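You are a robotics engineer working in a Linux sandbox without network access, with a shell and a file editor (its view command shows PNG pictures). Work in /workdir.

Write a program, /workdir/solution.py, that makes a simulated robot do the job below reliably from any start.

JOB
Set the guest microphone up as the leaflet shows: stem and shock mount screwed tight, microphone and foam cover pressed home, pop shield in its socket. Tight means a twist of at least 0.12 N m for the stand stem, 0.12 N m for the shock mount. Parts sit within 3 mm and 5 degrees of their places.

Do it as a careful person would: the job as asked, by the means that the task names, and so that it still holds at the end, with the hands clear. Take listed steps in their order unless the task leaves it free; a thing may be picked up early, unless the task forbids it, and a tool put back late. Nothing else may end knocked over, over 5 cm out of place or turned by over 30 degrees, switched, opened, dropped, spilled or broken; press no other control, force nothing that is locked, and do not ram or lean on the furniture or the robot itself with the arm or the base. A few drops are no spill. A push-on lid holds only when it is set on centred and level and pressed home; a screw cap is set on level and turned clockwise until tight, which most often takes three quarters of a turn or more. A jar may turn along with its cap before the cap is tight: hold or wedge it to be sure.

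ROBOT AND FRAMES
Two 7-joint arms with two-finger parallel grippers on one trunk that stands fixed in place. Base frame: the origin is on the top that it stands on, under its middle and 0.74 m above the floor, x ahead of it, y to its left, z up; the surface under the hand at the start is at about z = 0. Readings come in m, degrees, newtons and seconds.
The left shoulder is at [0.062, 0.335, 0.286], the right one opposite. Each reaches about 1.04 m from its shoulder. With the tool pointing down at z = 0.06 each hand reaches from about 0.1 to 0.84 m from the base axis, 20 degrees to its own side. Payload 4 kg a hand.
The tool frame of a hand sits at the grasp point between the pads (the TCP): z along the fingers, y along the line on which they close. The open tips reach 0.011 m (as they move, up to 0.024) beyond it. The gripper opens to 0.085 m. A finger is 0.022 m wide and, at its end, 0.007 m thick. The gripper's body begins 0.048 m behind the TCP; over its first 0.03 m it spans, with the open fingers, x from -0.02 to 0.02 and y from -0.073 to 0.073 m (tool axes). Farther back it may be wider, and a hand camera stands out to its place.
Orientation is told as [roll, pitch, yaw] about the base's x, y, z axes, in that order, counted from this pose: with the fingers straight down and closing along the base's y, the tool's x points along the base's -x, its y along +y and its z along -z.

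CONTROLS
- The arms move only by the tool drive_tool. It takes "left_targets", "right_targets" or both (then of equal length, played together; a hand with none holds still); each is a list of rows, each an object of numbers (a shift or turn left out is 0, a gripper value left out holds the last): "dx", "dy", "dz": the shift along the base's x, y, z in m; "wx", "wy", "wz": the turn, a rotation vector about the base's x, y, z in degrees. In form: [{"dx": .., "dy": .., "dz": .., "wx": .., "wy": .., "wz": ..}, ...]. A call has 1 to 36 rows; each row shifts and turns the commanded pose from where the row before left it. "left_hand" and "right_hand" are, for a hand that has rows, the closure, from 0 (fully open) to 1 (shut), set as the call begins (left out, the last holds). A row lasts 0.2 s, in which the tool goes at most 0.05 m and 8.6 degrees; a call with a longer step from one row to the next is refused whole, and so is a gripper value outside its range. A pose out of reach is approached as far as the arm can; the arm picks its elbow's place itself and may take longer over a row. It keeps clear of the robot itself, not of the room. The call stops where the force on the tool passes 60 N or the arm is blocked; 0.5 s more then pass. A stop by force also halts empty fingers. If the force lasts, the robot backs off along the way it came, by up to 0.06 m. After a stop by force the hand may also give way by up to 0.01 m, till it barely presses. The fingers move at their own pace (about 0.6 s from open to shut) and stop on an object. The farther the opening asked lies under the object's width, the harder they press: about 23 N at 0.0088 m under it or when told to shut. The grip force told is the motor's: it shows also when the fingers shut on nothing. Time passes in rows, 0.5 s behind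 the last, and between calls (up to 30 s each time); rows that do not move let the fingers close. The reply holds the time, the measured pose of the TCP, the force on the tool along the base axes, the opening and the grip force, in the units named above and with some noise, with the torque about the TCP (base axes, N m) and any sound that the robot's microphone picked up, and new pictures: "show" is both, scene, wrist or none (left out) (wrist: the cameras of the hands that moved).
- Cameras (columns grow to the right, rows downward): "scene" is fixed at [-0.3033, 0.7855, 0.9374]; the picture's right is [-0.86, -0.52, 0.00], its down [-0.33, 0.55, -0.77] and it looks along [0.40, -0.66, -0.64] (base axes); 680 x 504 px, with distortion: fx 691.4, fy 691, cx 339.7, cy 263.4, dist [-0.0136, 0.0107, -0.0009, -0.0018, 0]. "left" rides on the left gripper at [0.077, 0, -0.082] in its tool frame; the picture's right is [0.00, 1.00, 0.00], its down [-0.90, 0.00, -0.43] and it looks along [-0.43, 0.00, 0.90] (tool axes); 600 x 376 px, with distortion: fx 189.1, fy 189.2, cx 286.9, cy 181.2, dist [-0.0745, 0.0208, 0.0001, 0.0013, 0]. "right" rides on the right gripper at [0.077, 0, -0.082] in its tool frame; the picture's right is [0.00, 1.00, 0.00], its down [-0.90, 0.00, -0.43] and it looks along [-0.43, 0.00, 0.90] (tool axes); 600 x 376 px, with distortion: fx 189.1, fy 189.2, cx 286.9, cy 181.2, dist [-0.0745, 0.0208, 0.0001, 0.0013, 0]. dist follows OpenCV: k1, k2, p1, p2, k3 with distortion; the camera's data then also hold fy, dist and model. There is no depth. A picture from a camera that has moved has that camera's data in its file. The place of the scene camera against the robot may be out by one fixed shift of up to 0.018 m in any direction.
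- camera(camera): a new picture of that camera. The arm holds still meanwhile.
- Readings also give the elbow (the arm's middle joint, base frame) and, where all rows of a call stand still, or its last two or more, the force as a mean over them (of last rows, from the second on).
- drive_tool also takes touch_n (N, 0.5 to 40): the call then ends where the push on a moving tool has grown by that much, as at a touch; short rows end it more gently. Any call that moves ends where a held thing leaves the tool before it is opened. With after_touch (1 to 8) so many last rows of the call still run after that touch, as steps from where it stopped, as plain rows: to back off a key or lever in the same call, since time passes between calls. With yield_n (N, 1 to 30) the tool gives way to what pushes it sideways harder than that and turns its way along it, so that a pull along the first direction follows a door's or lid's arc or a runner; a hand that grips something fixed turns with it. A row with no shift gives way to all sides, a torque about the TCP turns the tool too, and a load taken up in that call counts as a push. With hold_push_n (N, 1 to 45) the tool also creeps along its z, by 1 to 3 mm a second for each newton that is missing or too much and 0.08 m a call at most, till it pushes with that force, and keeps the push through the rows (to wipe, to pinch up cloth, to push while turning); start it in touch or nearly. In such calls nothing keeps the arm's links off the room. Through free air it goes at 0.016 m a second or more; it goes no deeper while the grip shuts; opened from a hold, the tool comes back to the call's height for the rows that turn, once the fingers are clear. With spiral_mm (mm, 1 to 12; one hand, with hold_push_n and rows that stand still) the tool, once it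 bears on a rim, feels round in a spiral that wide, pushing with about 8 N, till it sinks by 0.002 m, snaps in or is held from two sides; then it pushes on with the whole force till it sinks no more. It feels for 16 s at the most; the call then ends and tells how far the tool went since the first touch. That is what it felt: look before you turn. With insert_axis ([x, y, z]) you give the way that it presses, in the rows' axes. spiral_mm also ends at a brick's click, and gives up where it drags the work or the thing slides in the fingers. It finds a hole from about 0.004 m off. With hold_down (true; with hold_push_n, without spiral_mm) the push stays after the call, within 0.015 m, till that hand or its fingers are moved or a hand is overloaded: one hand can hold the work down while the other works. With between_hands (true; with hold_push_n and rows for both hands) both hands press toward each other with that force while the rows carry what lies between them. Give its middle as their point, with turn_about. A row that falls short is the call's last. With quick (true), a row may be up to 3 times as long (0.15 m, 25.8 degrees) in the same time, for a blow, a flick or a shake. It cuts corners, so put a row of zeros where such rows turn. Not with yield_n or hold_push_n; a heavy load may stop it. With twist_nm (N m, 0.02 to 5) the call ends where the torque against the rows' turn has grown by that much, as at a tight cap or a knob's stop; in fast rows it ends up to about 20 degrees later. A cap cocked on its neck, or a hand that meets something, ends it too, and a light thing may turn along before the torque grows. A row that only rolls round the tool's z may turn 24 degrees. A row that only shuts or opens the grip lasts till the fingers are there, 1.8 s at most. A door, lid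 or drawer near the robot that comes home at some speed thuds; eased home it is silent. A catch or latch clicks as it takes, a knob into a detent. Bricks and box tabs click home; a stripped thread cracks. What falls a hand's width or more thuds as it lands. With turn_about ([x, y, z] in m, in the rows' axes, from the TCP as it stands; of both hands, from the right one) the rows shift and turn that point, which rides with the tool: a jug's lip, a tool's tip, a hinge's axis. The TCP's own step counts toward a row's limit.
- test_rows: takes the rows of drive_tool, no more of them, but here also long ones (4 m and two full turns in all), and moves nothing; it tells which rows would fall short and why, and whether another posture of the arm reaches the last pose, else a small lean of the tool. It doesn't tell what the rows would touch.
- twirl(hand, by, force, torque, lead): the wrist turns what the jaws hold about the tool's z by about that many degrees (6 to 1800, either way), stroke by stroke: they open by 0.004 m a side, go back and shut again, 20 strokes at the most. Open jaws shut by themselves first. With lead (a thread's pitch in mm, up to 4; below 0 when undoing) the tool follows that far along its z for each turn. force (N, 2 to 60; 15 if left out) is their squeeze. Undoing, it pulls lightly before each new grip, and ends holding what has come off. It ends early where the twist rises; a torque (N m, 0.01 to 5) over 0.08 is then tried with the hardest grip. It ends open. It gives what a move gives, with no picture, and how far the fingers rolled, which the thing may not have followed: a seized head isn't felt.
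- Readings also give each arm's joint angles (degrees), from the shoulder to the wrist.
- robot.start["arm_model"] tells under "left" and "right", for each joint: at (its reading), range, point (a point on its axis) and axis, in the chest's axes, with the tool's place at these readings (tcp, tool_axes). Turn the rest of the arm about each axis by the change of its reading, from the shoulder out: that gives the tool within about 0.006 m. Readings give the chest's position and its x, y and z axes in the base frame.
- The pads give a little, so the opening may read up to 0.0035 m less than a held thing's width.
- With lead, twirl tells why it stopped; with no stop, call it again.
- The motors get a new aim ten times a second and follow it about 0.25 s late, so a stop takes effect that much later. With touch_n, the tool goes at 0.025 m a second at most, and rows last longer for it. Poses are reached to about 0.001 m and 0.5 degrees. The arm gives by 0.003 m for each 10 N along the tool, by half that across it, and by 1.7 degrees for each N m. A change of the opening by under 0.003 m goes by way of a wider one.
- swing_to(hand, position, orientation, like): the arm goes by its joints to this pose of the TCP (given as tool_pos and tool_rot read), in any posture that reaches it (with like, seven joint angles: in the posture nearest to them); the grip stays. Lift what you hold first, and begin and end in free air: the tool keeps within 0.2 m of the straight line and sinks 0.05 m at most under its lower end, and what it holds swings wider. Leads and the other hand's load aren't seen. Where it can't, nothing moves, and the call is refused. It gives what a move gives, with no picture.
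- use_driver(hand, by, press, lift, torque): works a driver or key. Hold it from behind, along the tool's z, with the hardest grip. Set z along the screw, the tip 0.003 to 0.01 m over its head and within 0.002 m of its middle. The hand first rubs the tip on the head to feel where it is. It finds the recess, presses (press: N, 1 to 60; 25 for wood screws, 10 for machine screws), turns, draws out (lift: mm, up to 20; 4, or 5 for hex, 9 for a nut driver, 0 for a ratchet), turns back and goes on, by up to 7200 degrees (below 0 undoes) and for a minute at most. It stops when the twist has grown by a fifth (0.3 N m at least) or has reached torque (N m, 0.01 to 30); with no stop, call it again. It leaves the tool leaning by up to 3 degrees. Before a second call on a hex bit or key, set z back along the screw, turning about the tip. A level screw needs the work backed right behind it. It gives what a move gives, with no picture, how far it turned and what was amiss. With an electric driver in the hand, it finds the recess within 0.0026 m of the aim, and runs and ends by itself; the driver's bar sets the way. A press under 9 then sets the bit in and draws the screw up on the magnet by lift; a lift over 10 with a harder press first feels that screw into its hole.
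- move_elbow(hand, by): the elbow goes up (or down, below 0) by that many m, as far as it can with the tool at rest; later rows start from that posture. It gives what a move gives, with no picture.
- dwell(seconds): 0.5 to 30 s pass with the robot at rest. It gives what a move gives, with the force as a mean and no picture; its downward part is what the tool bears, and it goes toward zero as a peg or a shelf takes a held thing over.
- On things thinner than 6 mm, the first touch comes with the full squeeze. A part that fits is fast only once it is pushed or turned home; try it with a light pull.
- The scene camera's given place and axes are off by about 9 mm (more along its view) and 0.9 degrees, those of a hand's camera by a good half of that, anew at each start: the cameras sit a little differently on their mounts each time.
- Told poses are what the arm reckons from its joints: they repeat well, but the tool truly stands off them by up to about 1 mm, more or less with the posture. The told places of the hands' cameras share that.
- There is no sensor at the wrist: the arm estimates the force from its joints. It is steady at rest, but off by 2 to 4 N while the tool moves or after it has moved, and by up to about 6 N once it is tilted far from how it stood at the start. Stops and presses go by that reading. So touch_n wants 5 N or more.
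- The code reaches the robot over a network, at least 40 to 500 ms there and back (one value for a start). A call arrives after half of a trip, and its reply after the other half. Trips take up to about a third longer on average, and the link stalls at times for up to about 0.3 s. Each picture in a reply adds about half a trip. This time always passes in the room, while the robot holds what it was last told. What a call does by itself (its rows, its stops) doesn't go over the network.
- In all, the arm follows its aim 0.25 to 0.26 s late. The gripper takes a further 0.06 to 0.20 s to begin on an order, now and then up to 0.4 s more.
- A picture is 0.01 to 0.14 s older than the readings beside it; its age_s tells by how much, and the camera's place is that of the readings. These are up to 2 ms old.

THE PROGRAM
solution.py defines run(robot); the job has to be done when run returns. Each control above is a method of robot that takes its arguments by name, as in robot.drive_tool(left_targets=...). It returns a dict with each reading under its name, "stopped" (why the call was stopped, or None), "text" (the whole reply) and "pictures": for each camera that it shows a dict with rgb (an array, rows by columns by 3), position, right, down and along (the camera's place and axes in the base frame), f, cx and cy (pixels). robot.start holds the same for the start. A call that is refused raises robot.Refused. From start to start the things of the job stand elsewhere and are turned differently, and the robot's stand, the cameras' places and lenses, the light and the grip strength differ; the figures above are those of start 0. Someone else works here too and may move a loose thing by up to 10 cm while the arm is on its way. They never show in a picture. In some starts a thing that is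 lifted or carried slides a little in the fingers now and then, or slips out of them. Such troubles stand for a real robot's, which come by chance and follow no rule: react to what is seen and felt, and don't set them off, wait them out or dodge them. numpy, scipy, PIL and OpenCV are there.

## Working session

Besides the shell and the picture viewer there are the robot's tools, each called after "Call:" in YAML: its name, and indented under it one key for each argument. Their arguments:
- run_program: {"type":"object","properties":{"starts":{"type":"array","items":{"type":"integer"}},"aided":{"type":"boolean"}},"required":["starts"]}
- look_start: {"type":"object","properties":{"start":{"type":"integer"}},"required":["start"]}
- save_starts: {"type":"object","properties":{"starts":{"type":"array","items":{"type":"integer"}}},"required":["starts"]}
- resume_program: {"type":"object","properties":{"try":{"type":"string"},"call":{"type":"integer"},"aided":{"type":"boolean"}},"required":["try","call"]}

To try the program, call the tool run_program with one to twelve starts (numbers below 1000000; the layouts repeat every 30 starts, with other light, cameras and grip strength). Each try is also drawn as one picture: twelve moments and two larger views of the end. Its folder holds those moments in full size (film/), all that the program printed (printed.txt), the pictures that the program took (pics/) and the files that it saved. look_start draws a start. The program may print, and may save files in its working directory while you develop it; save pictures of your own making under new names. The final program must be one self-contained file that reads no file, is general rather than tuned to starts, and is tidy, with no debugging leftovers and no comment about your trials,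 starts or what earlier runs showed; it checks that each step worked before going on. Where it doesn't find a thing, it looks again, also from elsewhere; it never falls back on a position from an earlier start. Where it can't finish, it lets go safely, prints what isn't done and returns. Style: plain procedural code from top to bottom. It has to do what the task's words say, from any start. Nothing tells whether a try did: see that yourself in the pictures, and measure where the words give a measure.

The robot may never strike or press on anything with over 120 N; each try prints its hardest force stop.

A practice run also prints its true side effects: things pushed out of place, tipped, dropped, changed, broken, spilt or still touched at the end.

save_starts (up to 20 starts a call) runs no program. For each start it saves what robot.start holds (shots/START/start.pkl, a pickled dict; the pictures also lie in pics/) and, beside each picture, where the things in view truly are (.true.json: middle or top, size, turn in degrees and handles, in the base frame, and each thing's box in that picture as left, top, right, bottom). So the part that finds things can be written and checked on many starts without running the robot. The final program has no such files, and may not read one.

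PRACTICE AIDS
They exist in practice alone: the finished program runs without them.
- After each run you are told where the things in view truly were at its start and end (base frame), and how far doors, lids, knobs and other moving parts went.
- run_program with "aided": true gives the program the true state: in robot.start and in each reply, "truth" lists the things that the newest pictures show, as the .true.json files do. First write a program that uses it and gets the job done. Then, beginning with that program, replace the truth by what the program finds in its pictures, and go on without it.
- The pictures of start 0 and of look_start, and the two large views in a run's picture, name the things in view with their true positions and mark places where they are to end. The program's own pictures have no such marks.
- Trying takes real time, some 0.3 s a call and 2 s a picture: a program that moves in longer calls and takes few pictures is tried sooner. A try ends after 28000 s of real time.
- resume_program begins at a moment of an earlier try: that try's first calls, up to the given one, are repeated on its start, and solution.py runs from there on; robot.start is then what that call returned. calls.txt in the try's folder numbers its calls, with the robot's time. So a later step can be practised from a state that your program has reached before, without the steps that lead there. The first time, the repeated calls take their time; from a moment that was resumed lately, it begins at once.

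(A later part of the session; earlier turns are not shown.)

View /tmp/m1.png

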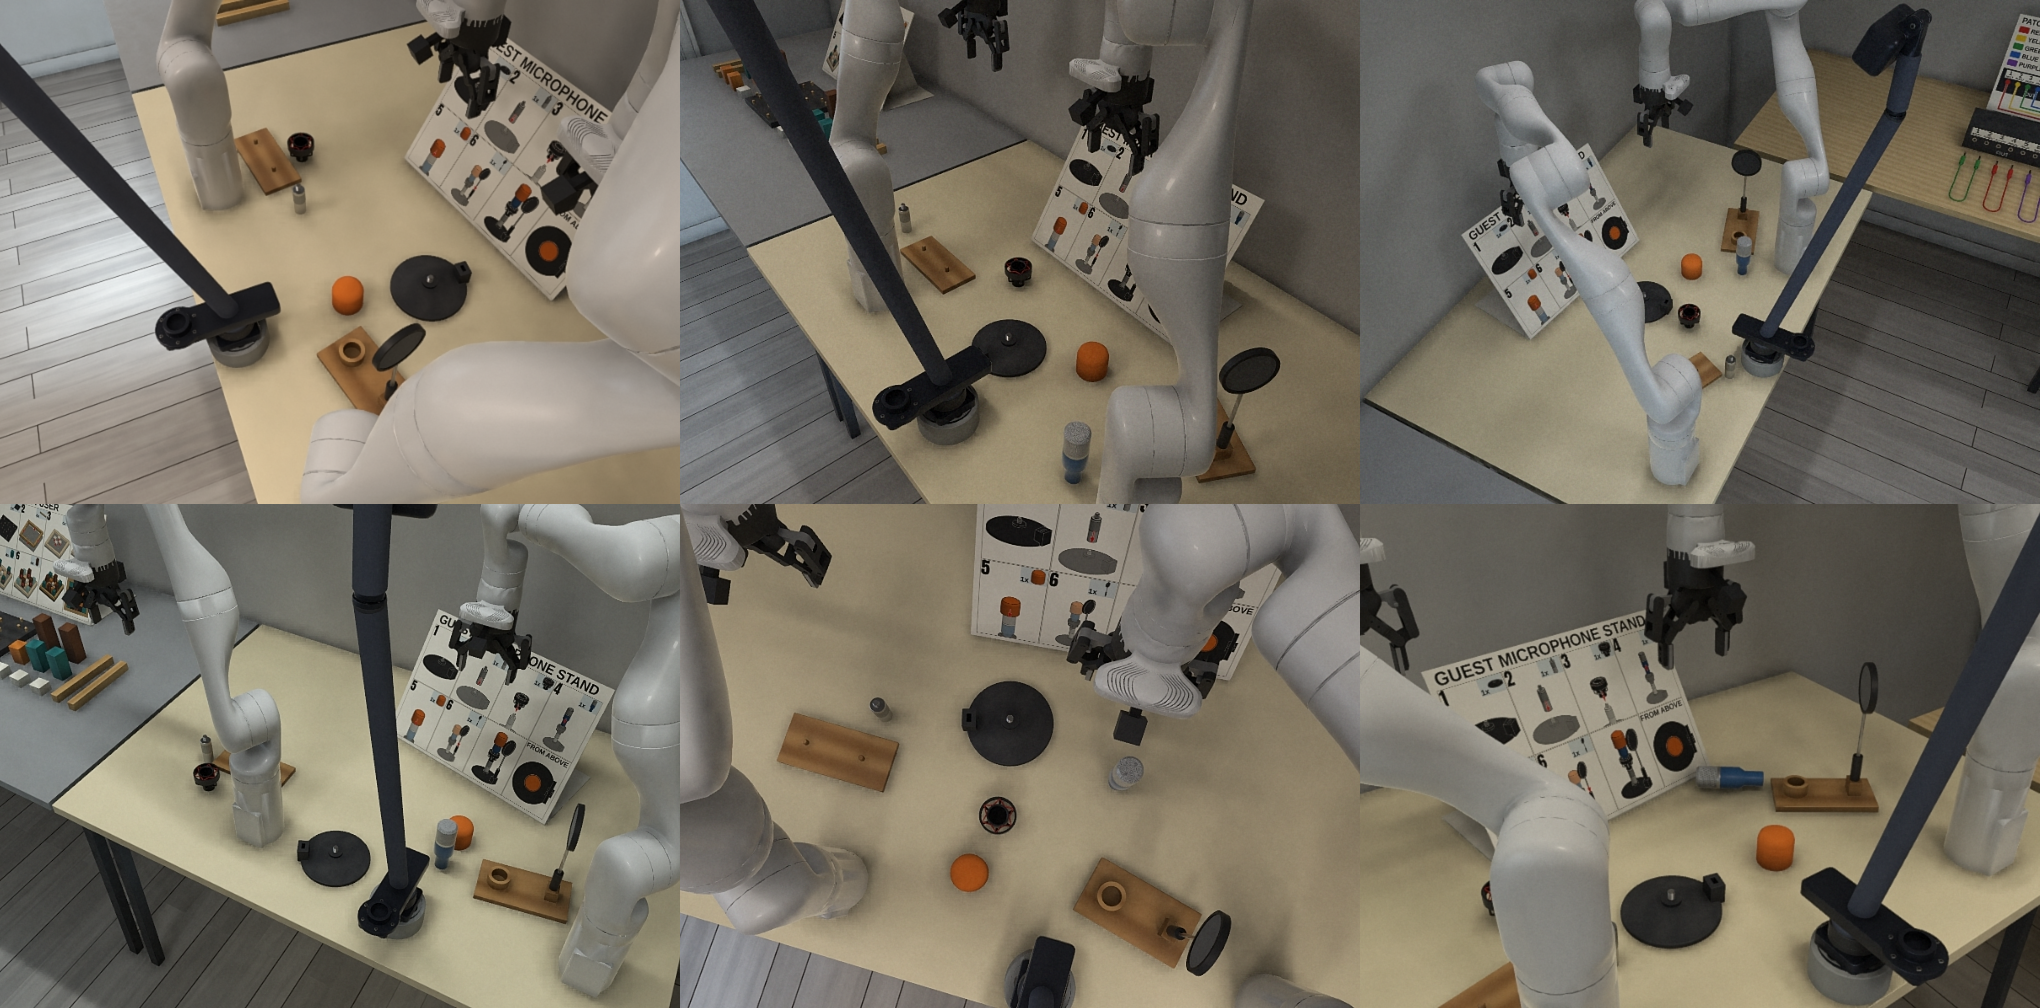

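View /tmp/m2.png

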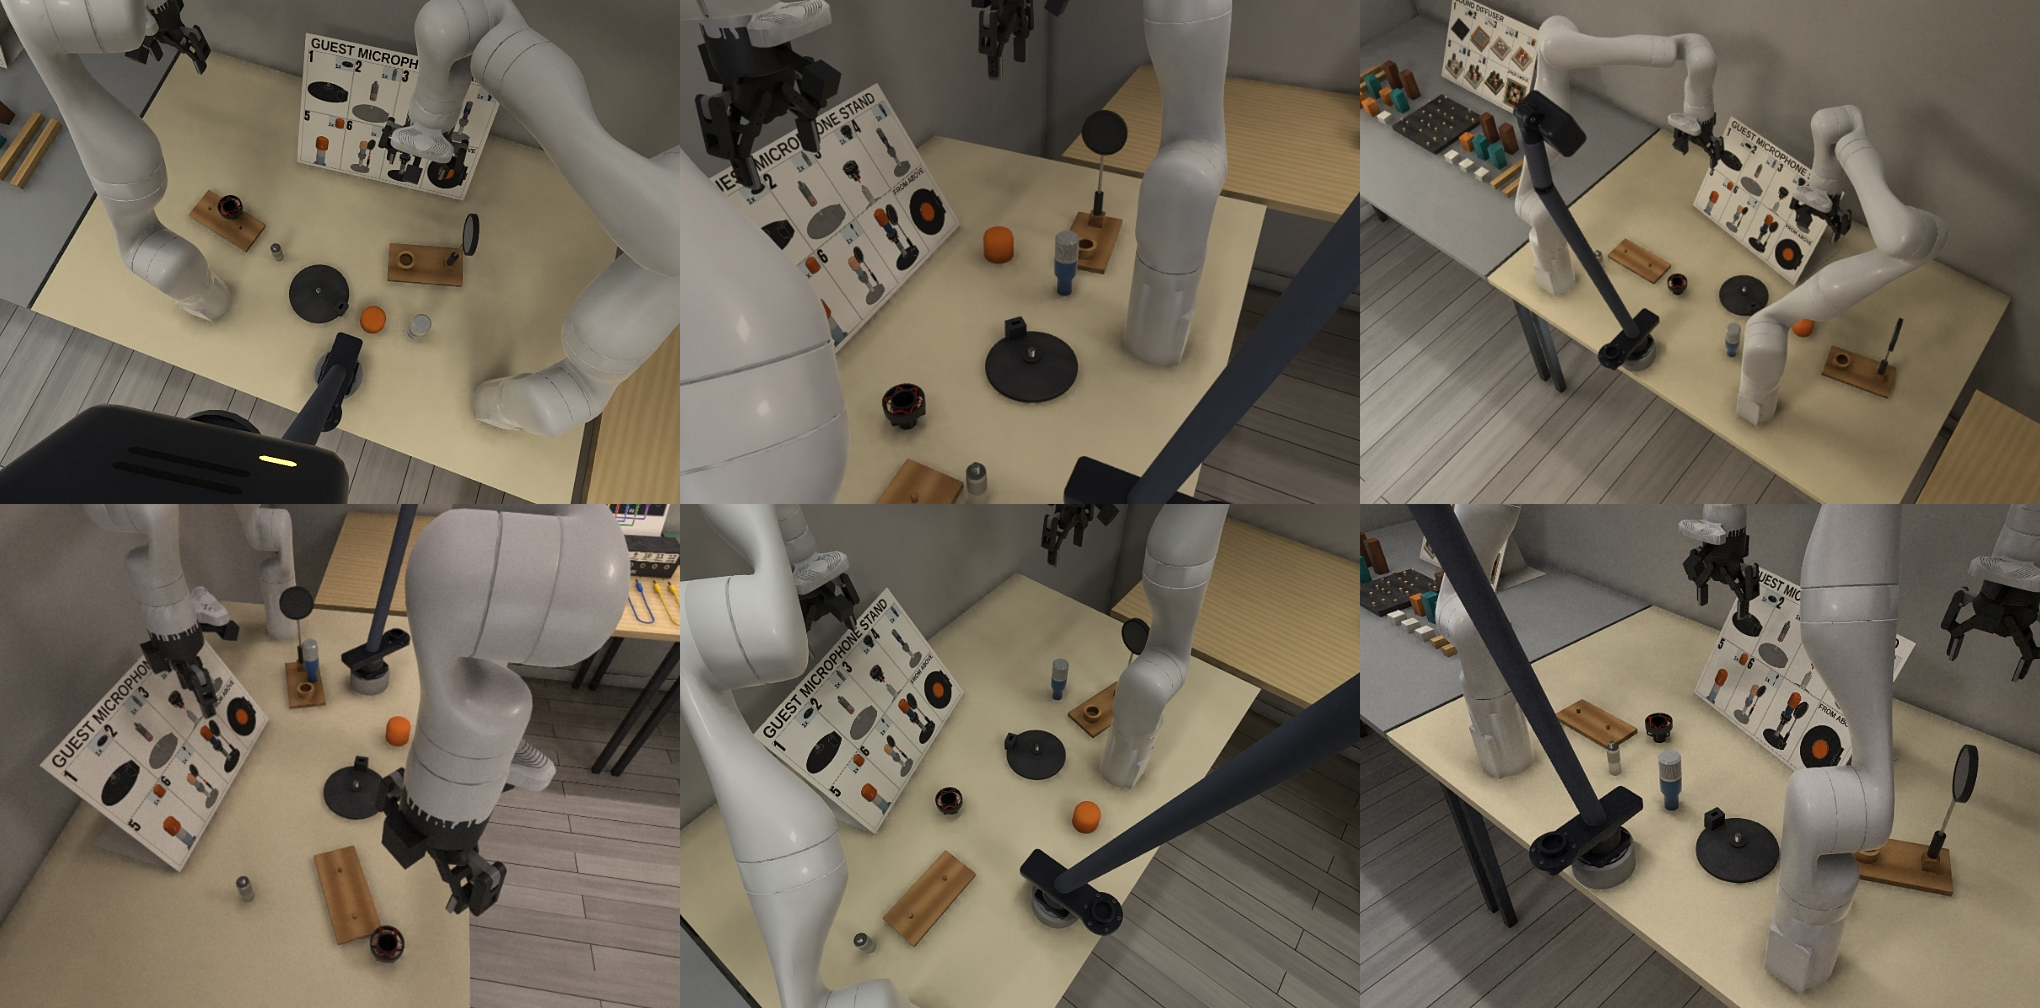

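View /tmp/m4.png

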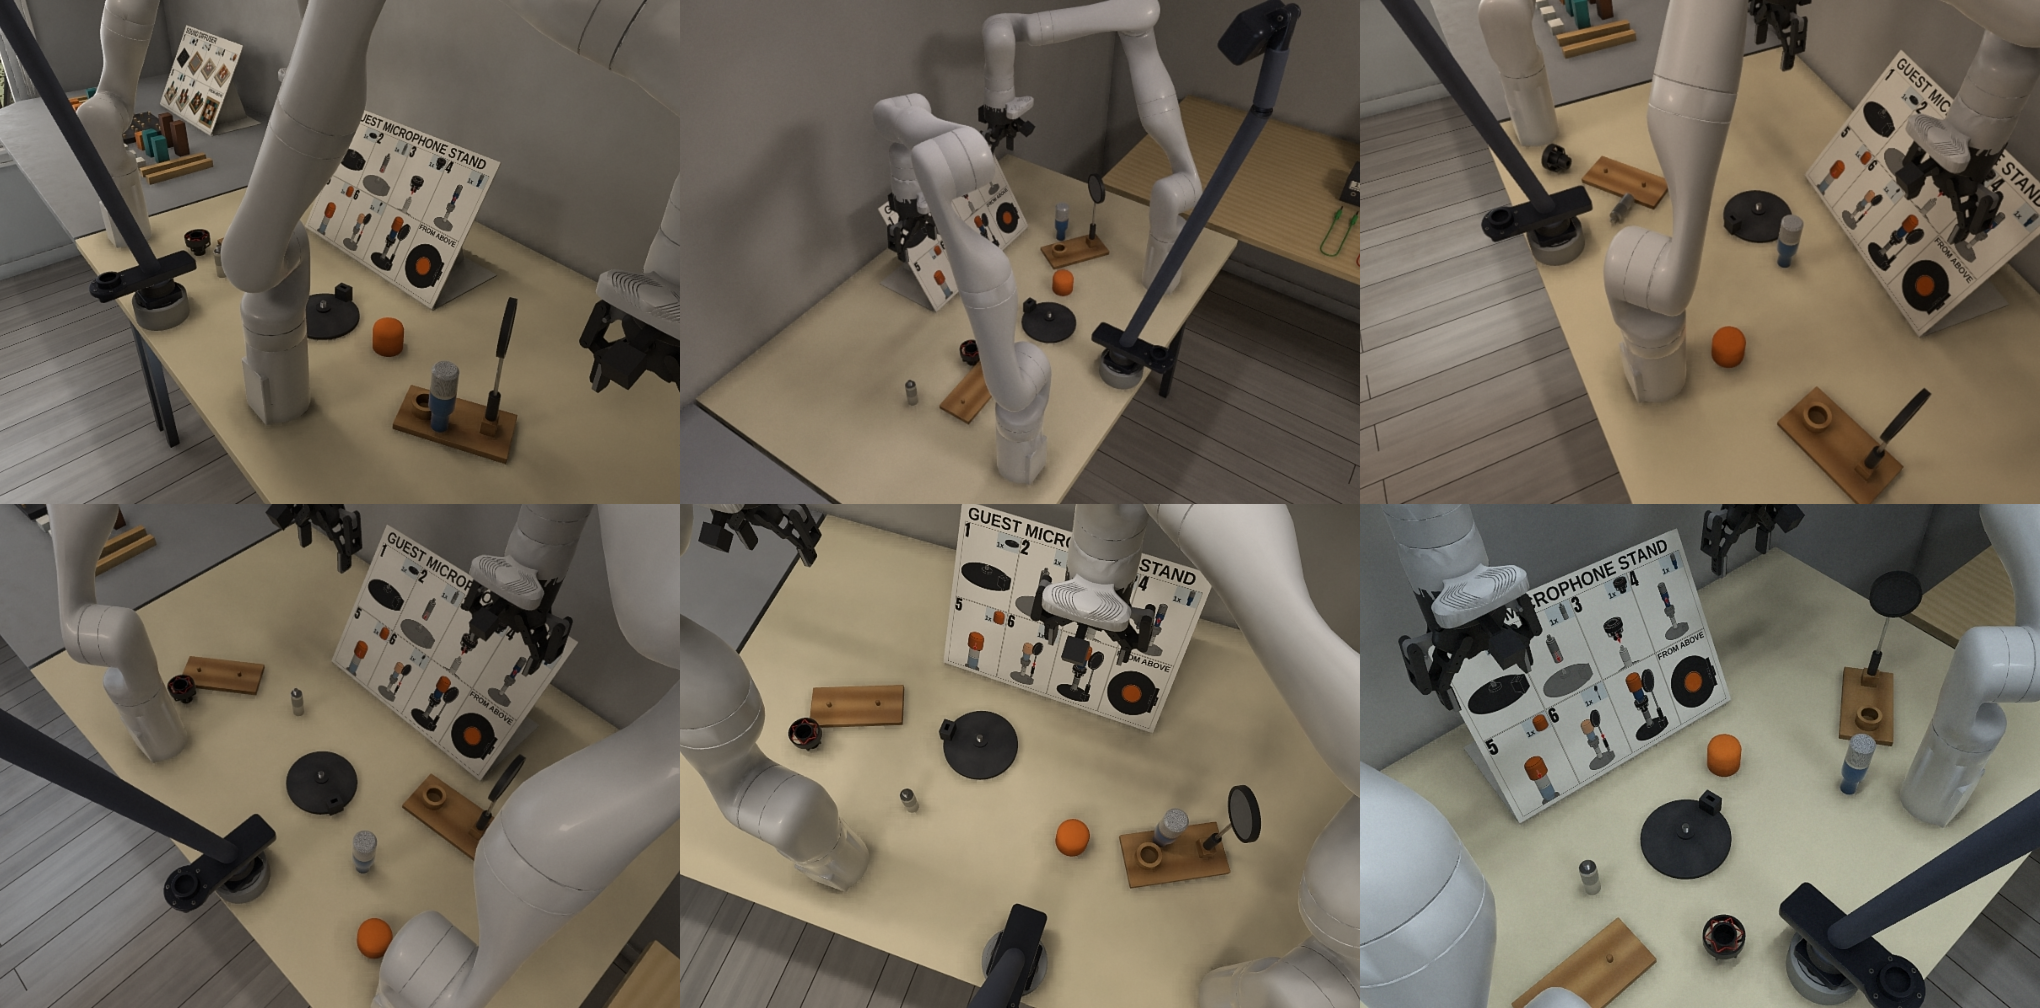

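Call:
look_start:
  start: 2

```text
time: 0.0
left_tool_pos: [0.5438, -0.0087, 0.2911]
left_tool_rot: [0.0, 0.0, 0.0]
left_contact_force: [0.0, 0.0, 0.0]
left_moment: [0.0, 0.0, 0.0]
left_opening: 0.0851
left_gripper_force: 0.0
left_joint angles: [29.0, 41.9, -14.9, 49.1, 9.9, 89.9, 139.8]
left_elbow: [0.3081, 0.199, 0.6001]
right_tool_pos: [0.4351, -0.6135, 0.2737]
right_tool_rot: [0.0, -0.1, 0.2]
right_contact_force: [0.0, 0.0, 0.0]
right_moment: [0.0, 0.0, 0.0]
right_opening: 0.0851
right_gripper_force: 0.1
right_joint angles: [-27.4, 23.7, 14.9, 83.2, -6.2, 73.9, -137.0]
right_elbow: [0.2091, -0.413, 0.671]
chest position: [0.0001, -0.0001, 0.2857]
chest axes: [[1.0, 0.0, 0.0], [0.0, 1.0, 0.0], [0.0, 0.0, 1.0]]
pictures: runs/003_start2/pics/000_scene.png, runs/003_start2/pics/000_right.png, runs/003_start2/pics/000_left.png
```

```bash
cd /workdir; python3 -c "
import cv2,numpy as np
i=cv2.imread('shots/2/pics/000_scene.png')
src=np.float32([[11,228],[259,111],[326,268],[121,408]])
dst=np.float32([[20,20],[1620,20],[1620,1120],[20,1120]])
H=cv2.getPerspectiveTransform(src,dst)
cv2.imwrite('/tmp/a.png',cv2.warpPerspective(i,H,(1640,1140),flags=cv2.INTER_CUBIC))
"; ls runs
```

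```text
003_start2
```

View /tmp/a.png

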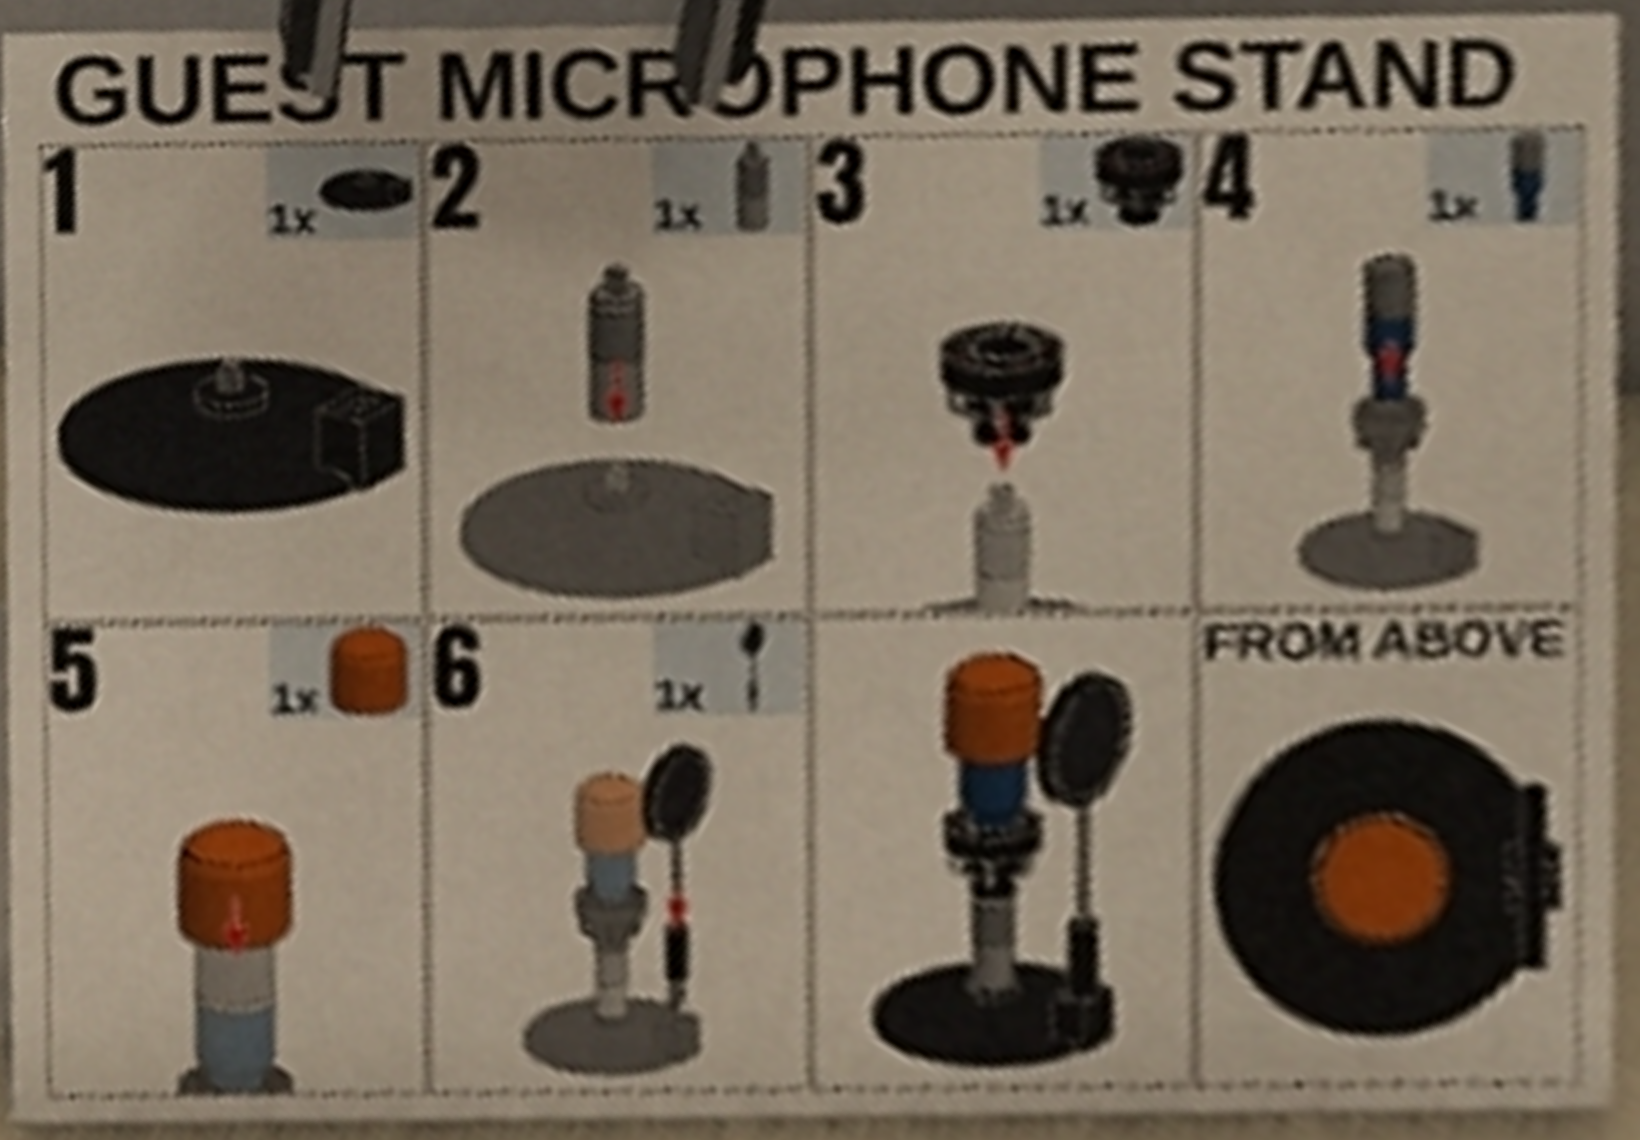

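```bash
mkdir -p /workdir/dev; cd /workdir
cat > solution.py <<'E'
import numpy as np, pickle, json, sys, os
from scipy.spatial.transform import Rotation as Rot
R0=np.diag([-1.,1,-1])
def run(robot):
    S={'r':robot.start}
    print(os.getcwd(), os.listdir('.'))
    try:
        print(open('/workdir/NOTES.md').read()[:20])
    except Exception as e: print('noread',e)
    def pose(h):
        r=S['r']; return np.array(r[h+'_tool_pos']), Rot.from_euler('xyz',r[h+'_tool_rot'],degrees=True).as_matrix()@R0
    def ori(yaw,pitch=0): return Rot.from_euler('xyz',[0,pitch,yaw],degrees=True).as_matrix()@R0
    def go(h,p,R,**k):
        p0,Q=pose(h); d=np.array(p)-p0; w=Rot.from_matrix(R@Q.T).as_rotvec(degrees=True)
        n=int(max(1,np.ceil(np.linalg.norm(d)/0.045),np.ceil(np.linalg.norm(w)/8)))
        row=dict(zip(['dx','dy','dz','wx','wy','wz'],map(float,np.r_[d,w]/n)))
        r=robot.drive_tool(**{h+'_targets':[row]*n},**k); S['r']=r
        print(h,np.round(p,3),'->',r[h+'_tool_pos'],r[h+'_tool_rot'],r['stopped'],r['time'])
        return r
    T={t['name']:t for t in robot.start['truth']} if isinstance(robot.start['truth'],list) else robot.start['truth']
    print(T)
    r=go('left',[0.5,0.1,0.36],ori(0),show='both'); print(r['text']); print(r.keys())
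    def close(h,name,zs,yaws):
        c=np.array(T[name]['centre'])
        go(h,[c[0],c[1],0.33],ori(yaws[0]))
        for y in yaws:
            go(h,[c[0],c[1],zs[0]],ori(y))
            for z in zs: go(h,[c[0],c[1],z],ori(y),show='wrist')
        go(h,[c[0],c[1],0.33],ori(yaws[0]))
    close('left','shock mount',[0.12,0.035],[0,-60])
    close('left','stand stem',[0.14,0.06],[0,-60])
    close('left','foam cover',[0.14,0.04],[0])
    go('left',[0.35,0.3,0.33],ori(0))
    go('right',[0.43,-0.6,0.36],ori(0))
    go('right',[0.33,-0.2,0.36],ori(0),show='wrist')
    close('right','stand foot',[0.14,0.06],[0,60,-30])
    close('right','pop shield',[0.30,0.22],[9])
    print(robot.test_rows(right_targets=[{'dx':-0.3,'dy':0.1,'dz':-0.2}]))
    print(robot.test_rows(right_targets=[{'wz':170}]))
    print(robot.test_rows(right_targets=[{'wz':-170}]))
    r=robot.camera(camera='scene'); print(r.keys(), r['text'])
E
```

```text
(no output)
```

Call:
run_program:
  starts: [2]
  aided: true

```text
start 2: the program ran to its end; ended at 78 s after 45 calls; force stops 0; side effects: none; picture: runs/004_start2/film.png
truly, at the start (base frame, m): stand foot middle [0.285, -0.18, 0.019], turned -71.0 degrees; pop shield middle [0.321, -0.438, 0.128], turned -81.0 degrees; stand stem middle [0.252, 0.001, 0.048], turned -20.0 degrees; shock mount middle [0.356, 0.163, 0.024], turned 140.0 degrees; guest microphone middle [0.337, -0.529, 0.058], turned 18.0 degrees; foam cover middle [0.355, -0.032, 0.027], turned 4.0 degrees; microphone leaflet middle [0.539, -0.101, 0.133], turned -86.0 degrees; parts block middle [0.313, -0.388, 0.019], turned -81.0 degrees; peg board middle [0.213, 0.065, 0.011], turned -55.0 degrees
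truly, at the end (base frame, m): stand foot middle [0.285, -0.18, 0.019], turned -71.0 degrees; pop shield middle [0.321, -0.438, 0.128], turned -81.0 degrees; stand stem middle [0.252, 0.001, 0.048], turned -20.0 degrees; shock mount middle [0.356, 0.163, 0.024], turned 140.0 degrees; guest microphone middle [0.337, -0.529, 0.058], turned 18.0 degrees; foam cover middle [0.367, -0.01, 0.027], turned 5.0 degrees; parts block middle [0.313, -0.388, 0.019], turned -81.0 degrees; peg board middle [0.213, 0.065, 0.011], turned -55.0 degrees
op_z': [0.013, 0.243]}, {'name': 'stand stem', 'centre': [0.252, 0.001, 0.048], 'size': [0.023, 0.023, 0.072], 'yaw': -20.0, 'tilt': 0, 'foot_top_z': [0.012, 0.084]}, {'name': 'shock mount', 'centre': [0.356, 0.163, 0.024], 'size': [0.055, 0.055, 0.048], 'yaw': 140.0, 'tilt': 0, 'foot_top_z': [0.0, 0.048]}, {'name': 'guest microphone', 'centre': [0.337, -0.529, 0.058], 'size': [0.038, 0.037, 0.115], 'yaw': 18.0, 'tilt': 0, 'foot_top_z': [0.0, 0.115]}, {'name': 'foam cover', 'centre': [0.367, -0.01, 0.027], 'size': [0.054, 0.054, 0.054], 'yaw': 5.0, 'tilt': 0, 'foot_top_z': [0.0, 0.054]}, {'name': 'parts block', 'centre': [0.313, -0.388, 0.019], 'size': [0.17, 0.09, 0.037], 'yaw': -81.0, 'tilt': 0, 'foot_top_z': [0.0, 0.037]}, {'name': 'peg board', 'centre': [0.213, 0.065, 0.011], 'size': [0.17, 0.08, 0.022], 'yaw': -55.0, 'tilt': 0, 'foot_top_z': [0.0, 0.023]}], 'pictures': {}}
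{'stopped': None, 'text': 'right hand would fall short: row 1 (row 1: joint 6, 7 at its end (1 is at the shoulder); short by 0.002 m and 61.0 degrees; another posture of the arm reaches the last pose)', 'right hand would fall short': 'row 1 (row 1: joint 6, 7 at its end (1 is at the shoulder); short by 0.002 m and 61.0 degrees; another posture of the arm reaches the last pose)', 'truth': [{'name': 'stand foot', 'centre': [0.285, -0.18, 0.019], 'size': [0.141, 0.136, 0.038], 'yaw': -71.0, 'tilt': 0, 'foot_top_z': [0.0, 0.038]}, {'name': 'pop shield', 'centre': [0.321, -0.438, 0.128], 'size': [0.017, 0.08, 0.23], 'yaw': -81.0, 'tilt': 0, 'foot_top_z': [0.013, 0.243]}, {'name': 'stand stem', 'centre': [0.252, 0.001, 0.048], 'size': [0.023, 0.023, 0.072], 'yaw': -20.0, 'tilt': 0, 'foot_top_z': [0.012, 0.084]}, {'name': 'shock mount', 'centre': [0.356, 0.163, 0.024], 'size': [0.055, 0.055, 0.048], 'yaw': 140.0, 'tilt': 0, 'foot_top_z': [0.0, 0.048]}, {'name': 'guest microphone', 'centre': [0.337, -0.529, 0.058], 'size': [0.038, 0.037, 0.115], 'yaw': 18.0, 'tilt': 0, 'foot_top_z': [0.0, 0.115]}, {'name': 'foam cover', 'centre': [0.367, -0.01, 0.027], 'size': [0.054, 0.054, 0.054], 'yaw': 5.0, 'tilt': 0, 'foot_top_z': [0.0, 0.054]}, {'name': 'parts block', 'centre': [0.313, -0.388, 0.019], 'size': [0.17, 0.09, 0.037], 'yaw': -81.0, 'tilt': 0, 'foot_top_z': [0.0, 0.037]}, {'name': 'peg board', 'centre': [0.213, 0.065, 0.011], 'size': [0.17, 0.08, 0.022], 'yaw': -55.0, 'tilt': 0, 'foot_top_z': [0.0, 0.023]}], 'pictures': {}}
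dict_keys(['stopped', 'text', 'taken', 'truth', 'pictures']) taken
```

```bash
cd /workdir; cut -c1-420 runs/004_start2/printed.txt; ls runs/004_start2 runs/004_start2/pics; head -5 runs/004_start2/calls.txt | cut -c1-300
cat > dev/mont.py <<'E'
import sys,cv2,numpy as np
# usage: mont.py out cols scale files...
out,cols,sc=sys.argv[1],int(sys.argv[2]),float(sys.argv[3])
ims=[]
for f in sys.argv[4:]:
    crop=None
    if '@' in f: f,c=f.split('@'); crop=list(map(int,c.split(',')))
    i=cv2.imread(f)
    if crop: i=i[crop[1]:crop[3],crop[0]:crop[2]]
    i=cv2.resize(i,None,fx=sc,fy=sc,interpolation=cv2.INTER_CUBIC)
    cv2.putText(i,f.split('/')[-1][:-4],(3,14),0,0.5,(0,255,255),1)
    ims.append(i)
H=max(i.shape[0] for i in ims);W=max(i.shape[1] for i in ims)
rows=(len(ims)+cols-1)//cols
M=np.zeros((rows*H,cols*W,3),np.uint8)
for k,i in enumerate(ims): M[k//cols*H:k//cols*H+i.shape[0],k%cols*W:k%cols*W+i.shape[1]]=i
cv2.imwrite(out,M)
E
```

```text
/workdir/runs/004_start2 ['.link', 'solution.py', 'printed.txt', 'pics']
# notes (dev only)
-
{'stand foot': {'name': 'stand foot', 'centre': [0.285, -0.18, 0.019], 'size': [0.141, 0.136, 0.038], 'yaw': -71.0, 'tilt': 0, 'foot_top_z': [0.0, 0.038]}, 'pop shield': {'name': 'pop shield', 'centre': [0.321, -0.438, 0.128], 'size': [0.017, 0.08, 0.23], 'yaw': -81.0, 'tilt': 0, 'foot_top_z': [0.013, 0.243]}, 'stand stem': {'name': 'stand stem', 'centre': [0.252, 0.001, 0.048], 'size': [0.023, 0.023, 0.072], 'yaw': 
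left [0.5  0.1  0.36] -> [0.4999, 0.1002, 0.3599] [-0.2, -0.1, 0.0] None 1.5
time: 1.5
left_tool_pos: [0.4999, 0.1002, 0.3599]
left_tool_rot: [-0.2, -0.1, 0.0]
left_contact_force: [-0.6, -1.2, -0.4]
left_moment: [0.05, -0.22, 0.13]
left_opening: 0.0851
left_gripper_force: 0.1
left_joint angles: [17.9, 26.6, -17.0, 63.3, 7.5, 90.9, 146.9]
left_elbow: [0.2391, 0.278, 0.663]
right_tool_pos: [0.4352, -0.6134, 0.2736]
right_tool_rot: [0.1, -0.1, 0.2]
right_contact_force: [0.5, 0.1, -0.3]
right_moment: [-0.07, 0.06, 0.13]
right_opening: 0.0851
right_gripper_force: 0.0
right_joint angles: [-27.4, 23.7, 14.9, 83.2, -6.3, 73.9, -137.0]
right_elbow: [0.2091, -0.413, 0.671]
left joints allow a turn about the tool's z of: [30.0, -360.0]
chest position: [0.0001, -0.0001, 0.2857]
chest axes: [[1.0, 0.0, 0.0], [0.0, 1.0, 0.0], [0.0, 0.0, 1.0]]
dict_keys(['stopped', 'text', 'time', 'left_tool_pos', 'left_tool_rot', 'left_contact_force', 'left_moment', 'left_opening', 'left_gripper_force', 'left_joint angles', 'left_elbow', 'right_tool_pos', 'right_tool_rot', 'right_contact_force', 'right_moment', 'right_opening', 'right_gripper_force', 'right_joint angles', 'right_elbow', "left joints allow a turn about the tool's z of", 'chest position', 'chest axes', 'tru
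left [0.356 0.163 0.33 ] -> [0.3556, 0.1636, 0.3293] [0.1, -0.2, 0.1] None 3.5
left [0.356 0.163 0.12 ] -> [0.3564, 0.1625, 0.1207] [0.2, 0.3, 0.0] None 5.5
left [0.356 0.163 0.12 ] -> [0.3566, 0.1627, 0.1197] [-0.2, -0.1, 0.0] None 6.5
left [0.356 0.163 0.035] -> [0.3557, 0.1635, 0.0353] [-0.2, 0.0, 0.1] None 7.8
left [0.356 0.163 0.12 ] -> [0.3557, 0.1625, 0.1197] [0.2, -0.2, -60.3] None 10.4
left [0.356 0.163 0.12 ] -> [0.3559, 0.1626, 0.1199] [0.0, 0.2, -60.1] None 11.4
left [0.356 0.163 0.035] -> [0.3559, 0.1635, 0.0353] [-0.1, 0.2, -59.6] None 12.8
left [0.356 0.163 0.33 ] -> [0.3555, 0.1624, 0.3292] [0.2, -0.2, 0.0] None 15.4
left [0.252 0.001 0.33 ] -> [0.2531, 0.0018, 0.3303] [0.0, 0.2, -0.1] None 18.0
left [0.252 0.001 0.14 ] -> [0.2511, 0.0001, 0.1399] [0.1, 0.1, -0.1] None 19.8
left [0.252 0.001 0.14 ] -> [0.2519, 0.0009, 0.1393] [0.0, 0.0, -0.1] None 21.6
left [0.252 0.001 0.06 ] -> [0.2523, 0.0016, 0.0603] [0.0, -0.1, -0.1] None 23.0
left [0.252 0.001 0.14 ] -> [0.2526, -0.0001, 0.1402] [-0.2, -0.1, -59.8] None 25.6
left [0.252 0.001 0.14 ] -> [0.2514, 0.0013, 0.1403] [-0.1, -0.1, -60.1] None 26.6
left [0.252 0.001 0.06 ] -> [0.252, 0.0017, 0.0598] [0.3, 0.1, -60.1] None 28.2
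left [0.252 0.001 0.33 ] -> [0.2521, 0.0005, 0.3305] [-0.2, 0.0, 0.2] None 30.9
left [ 0.355 -0.032  0.33 ] -> [0.355, -0.032, 0.3291] [0.1, 0.1, 0.1] None 32.3
left [ 0.355 -0.032  0.14 ] -> [0.3545, -0.0319, 0.1408] [0.1, -0.2, 0.1] None 34.2
left [ 0.355 -0.032  0.14 ] -> [0.3556, -0.0326, 0.1397] [0.0, -0.2, 0.1] None 35.2
left [ 0.355 -0.032  0.04 ] -> [0.3562, -0.0276, 0.0575] [2.2, -0.8, 0.4] None 36.8
left [ 0.355 -0.032  0.33 ] -> [0.3539, -0.0356, 0.3125] [-2.2, 0.8, -0.6] None 39.3
left [0.35 0.3  0.33] -> [0.3499, 0.2999, 0.3303] [-0.1, 0.1, -0.1] None 43.2
right [ 0.43 -0.6   0.36] -> [0.4296, -0.5995, 0.3601] [-0.1, -0.2, 0.2] None 44.4
right [ 0.33 -0.2   0.36] -> [0.3298, -0.1999, 0.3598] [0.0, -0.1, -0.4] None 49.6
right [ 0.285 -0.18   0.33 ] -> [0.2852, -0.1798, 0.3295] [0.1, 0.1, 0.2] None 51.0
right [ 0.285 -0.18   0.14 ] -> [0.2856, -0.1803, 0.1402] [0.1, 0.5, 0.1] None 53.0
right [ 0.285 -0.18   0.14 ] -> [0.2847, -0.1793, 0.1403] [-0.2, 0.0, 0.1] None 54.0
right [ 0.285 -0.18   0.06 ] -> [0.2842, -0.1809, 0.0597] [0.1, -0.2, -0.4] None 55.4
right [ 0.285 -0.18   0.14 ] -> [0.2862, -0.1797, 0.14] [0.1, -0.2, 60.2] None 58.0
right [ 0.285 -0.18   0.14 ] -> [0.2849, -0.1796, 0.1398] [0.2, 0.2, 60.2] None 59.0
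right [ 0.285 -0.18   0.06 ] -> [0.2841, -0.1801, 0.0598] [-0.2, 0.1, 59.7] None 60.4
right [ 0.285 -0.18   0.14 ] -> [0.2858, -0.1802, 0.1405] [0.0, -0.1, -30.1] None 63.9
right [ 0.285 -0.18   0.14 ] -> [0.2847, -0.1796, 0.1404] [0.0, -0.2, -30.0] None 64.9
right [ 0.285 -0.18   0.06 ] -> [0.2849, -0.1804, 0.0592] [-0.2, -0.1, -30.0] None 66.3
right [ 0.285 -0.18   0.33 ] -> [0.2852, -0.1803, 0.3309] [0.2, 0.3, 0.2] None 68.7
right [ 0.321 -0.438  0.33 ] -> [0.3213, -0.438, 0.3296] [0.4, 0.2, 8.8] None 70.8
right [ 0.321 -0.438  0.3  ] -> [0.3207, -0.4384, 0.2994] [-0.3, -0.1, 9.3] None 71.8
right [ 0.321 -0.438  0.3  ] -> [0.3214, -0.4375, 0.3007] [-0.1, 0.1, 8.8] None 72.8
right [ 0.321 -0.438  0.22 ] -> [0.3212, -0.4379, 0.219] [0.1, 0.1, 9.2] None 74.4
right [ 0.321 -0.438  0.33 ] -> [0.3204, -0.4374, 0.3301] [-0.6, -0.3, 8.8] None 76.1
{'stopped': None, 'text': "right hand would fall short: row 1 (row 1: the arm would meet the robot's body; short by 0.181 m and 0.0 degrees; no clear posture reaches the last pose from here)", 'right hand would fall short': "row 1 (row 1: the arm would meet the robot's body; short by 0.181 m and 0.0 degrees; no clear posture reaches the last pose from here)", 'truth': [{'name': 'stand foot', 'centre': [0.285, -0.18, 
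{'stopped': None, 'text': 'every row is in reach', 'every row is in reach': '', 'truth': [{'name': 'stand foot', 'centre': [0.285, -0.18, 0.019], 'size': [0.141, 0.136, 0.038], 'yaw': -71.0, 'tilt': 0, 'foot_top_z': [0.0, 0.038]}, {'name': 'pop shield', 'centre': [0.321, -0.438, 0.128], 'size': [0.017, 0.08, 0.23], 'yaw': -81.0, 'tilt': 0, 'foot_top_z': [0.013, 0.243]}, {'name': 'stand stem', 'centre': [0.252, 0.001,
{'stopped': None, 'text': 'right hand would fall short: row 1 (row 1: joint 6, 7 at its end (1 is at the shoulder); short by 0.002 m and 61.0 degrees; another posture of the arm reaches the last pose)', 'right hand would fall short': 'row 1 (row 1: joint 6, 7 at its end (1 is at the shoulder); short by 0.002 m and 61.0 degrees; another posture of the arm reaches the last pose)', 'truth': [{'name': 'stand foot', 'cent
dict_keys(['stopped', 'text', 'taken', 'truth', 'pictures']) taken
runs/004_start2:
calls.txt
film
film.png
pics
printed.txt
solution.py

runs/004_start2/pics:
000_left.json
000_left.png
000_right.json
000_right.png
000_scene.json
000_scene.png
001_left.json
001_left.png
001_scene.json
001_scene.png
004_left.json
004_left.png
005_left.json
005_left.png
008_left.json
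008_left.png
009_left.json
009_left.png
014_left.json
014_left.png
016_left.json
016_left.png
018_left.json
018_left.png
020_left.json
020_left.png
025_left.json
025_left.png
026_left.json
026_left.png
032_right.json
032_right.png
036_right.json
036_right.png
037_right.json
037_right.png
040_right.json
040_right.png
041_right.json
041_right.png
044_right.json
044_right.png
045_right.json
045_right.png
051_right.json
051_right.png
052_right.json
052_right.png
058_scene.json
058_scene.png
1 1.5 s drive_tool
2 3.5 s drive_tool
3 5.5 s drive_tool
4 6.5 s drive_tool
5 7.8 s drive_tool
```

```bash
cd /workdir/runs/004_start2/pics; python3 /workdir/dev/mont.py /tmp/a.png 3 1.1 004_left.png 005_left.png 009_left.png 014_left.png 016_left.png 020_left.png 025_left.png 026_left.png 032_right.png;  python3 /workdir/dev/mont.py /tmp/b.png 3 1.1 036_right.png 037_right.png 040_right.png 041_right.png 044_right.png 045_right.png 051_right.png 052_right.png
```

```text
(no output)
```

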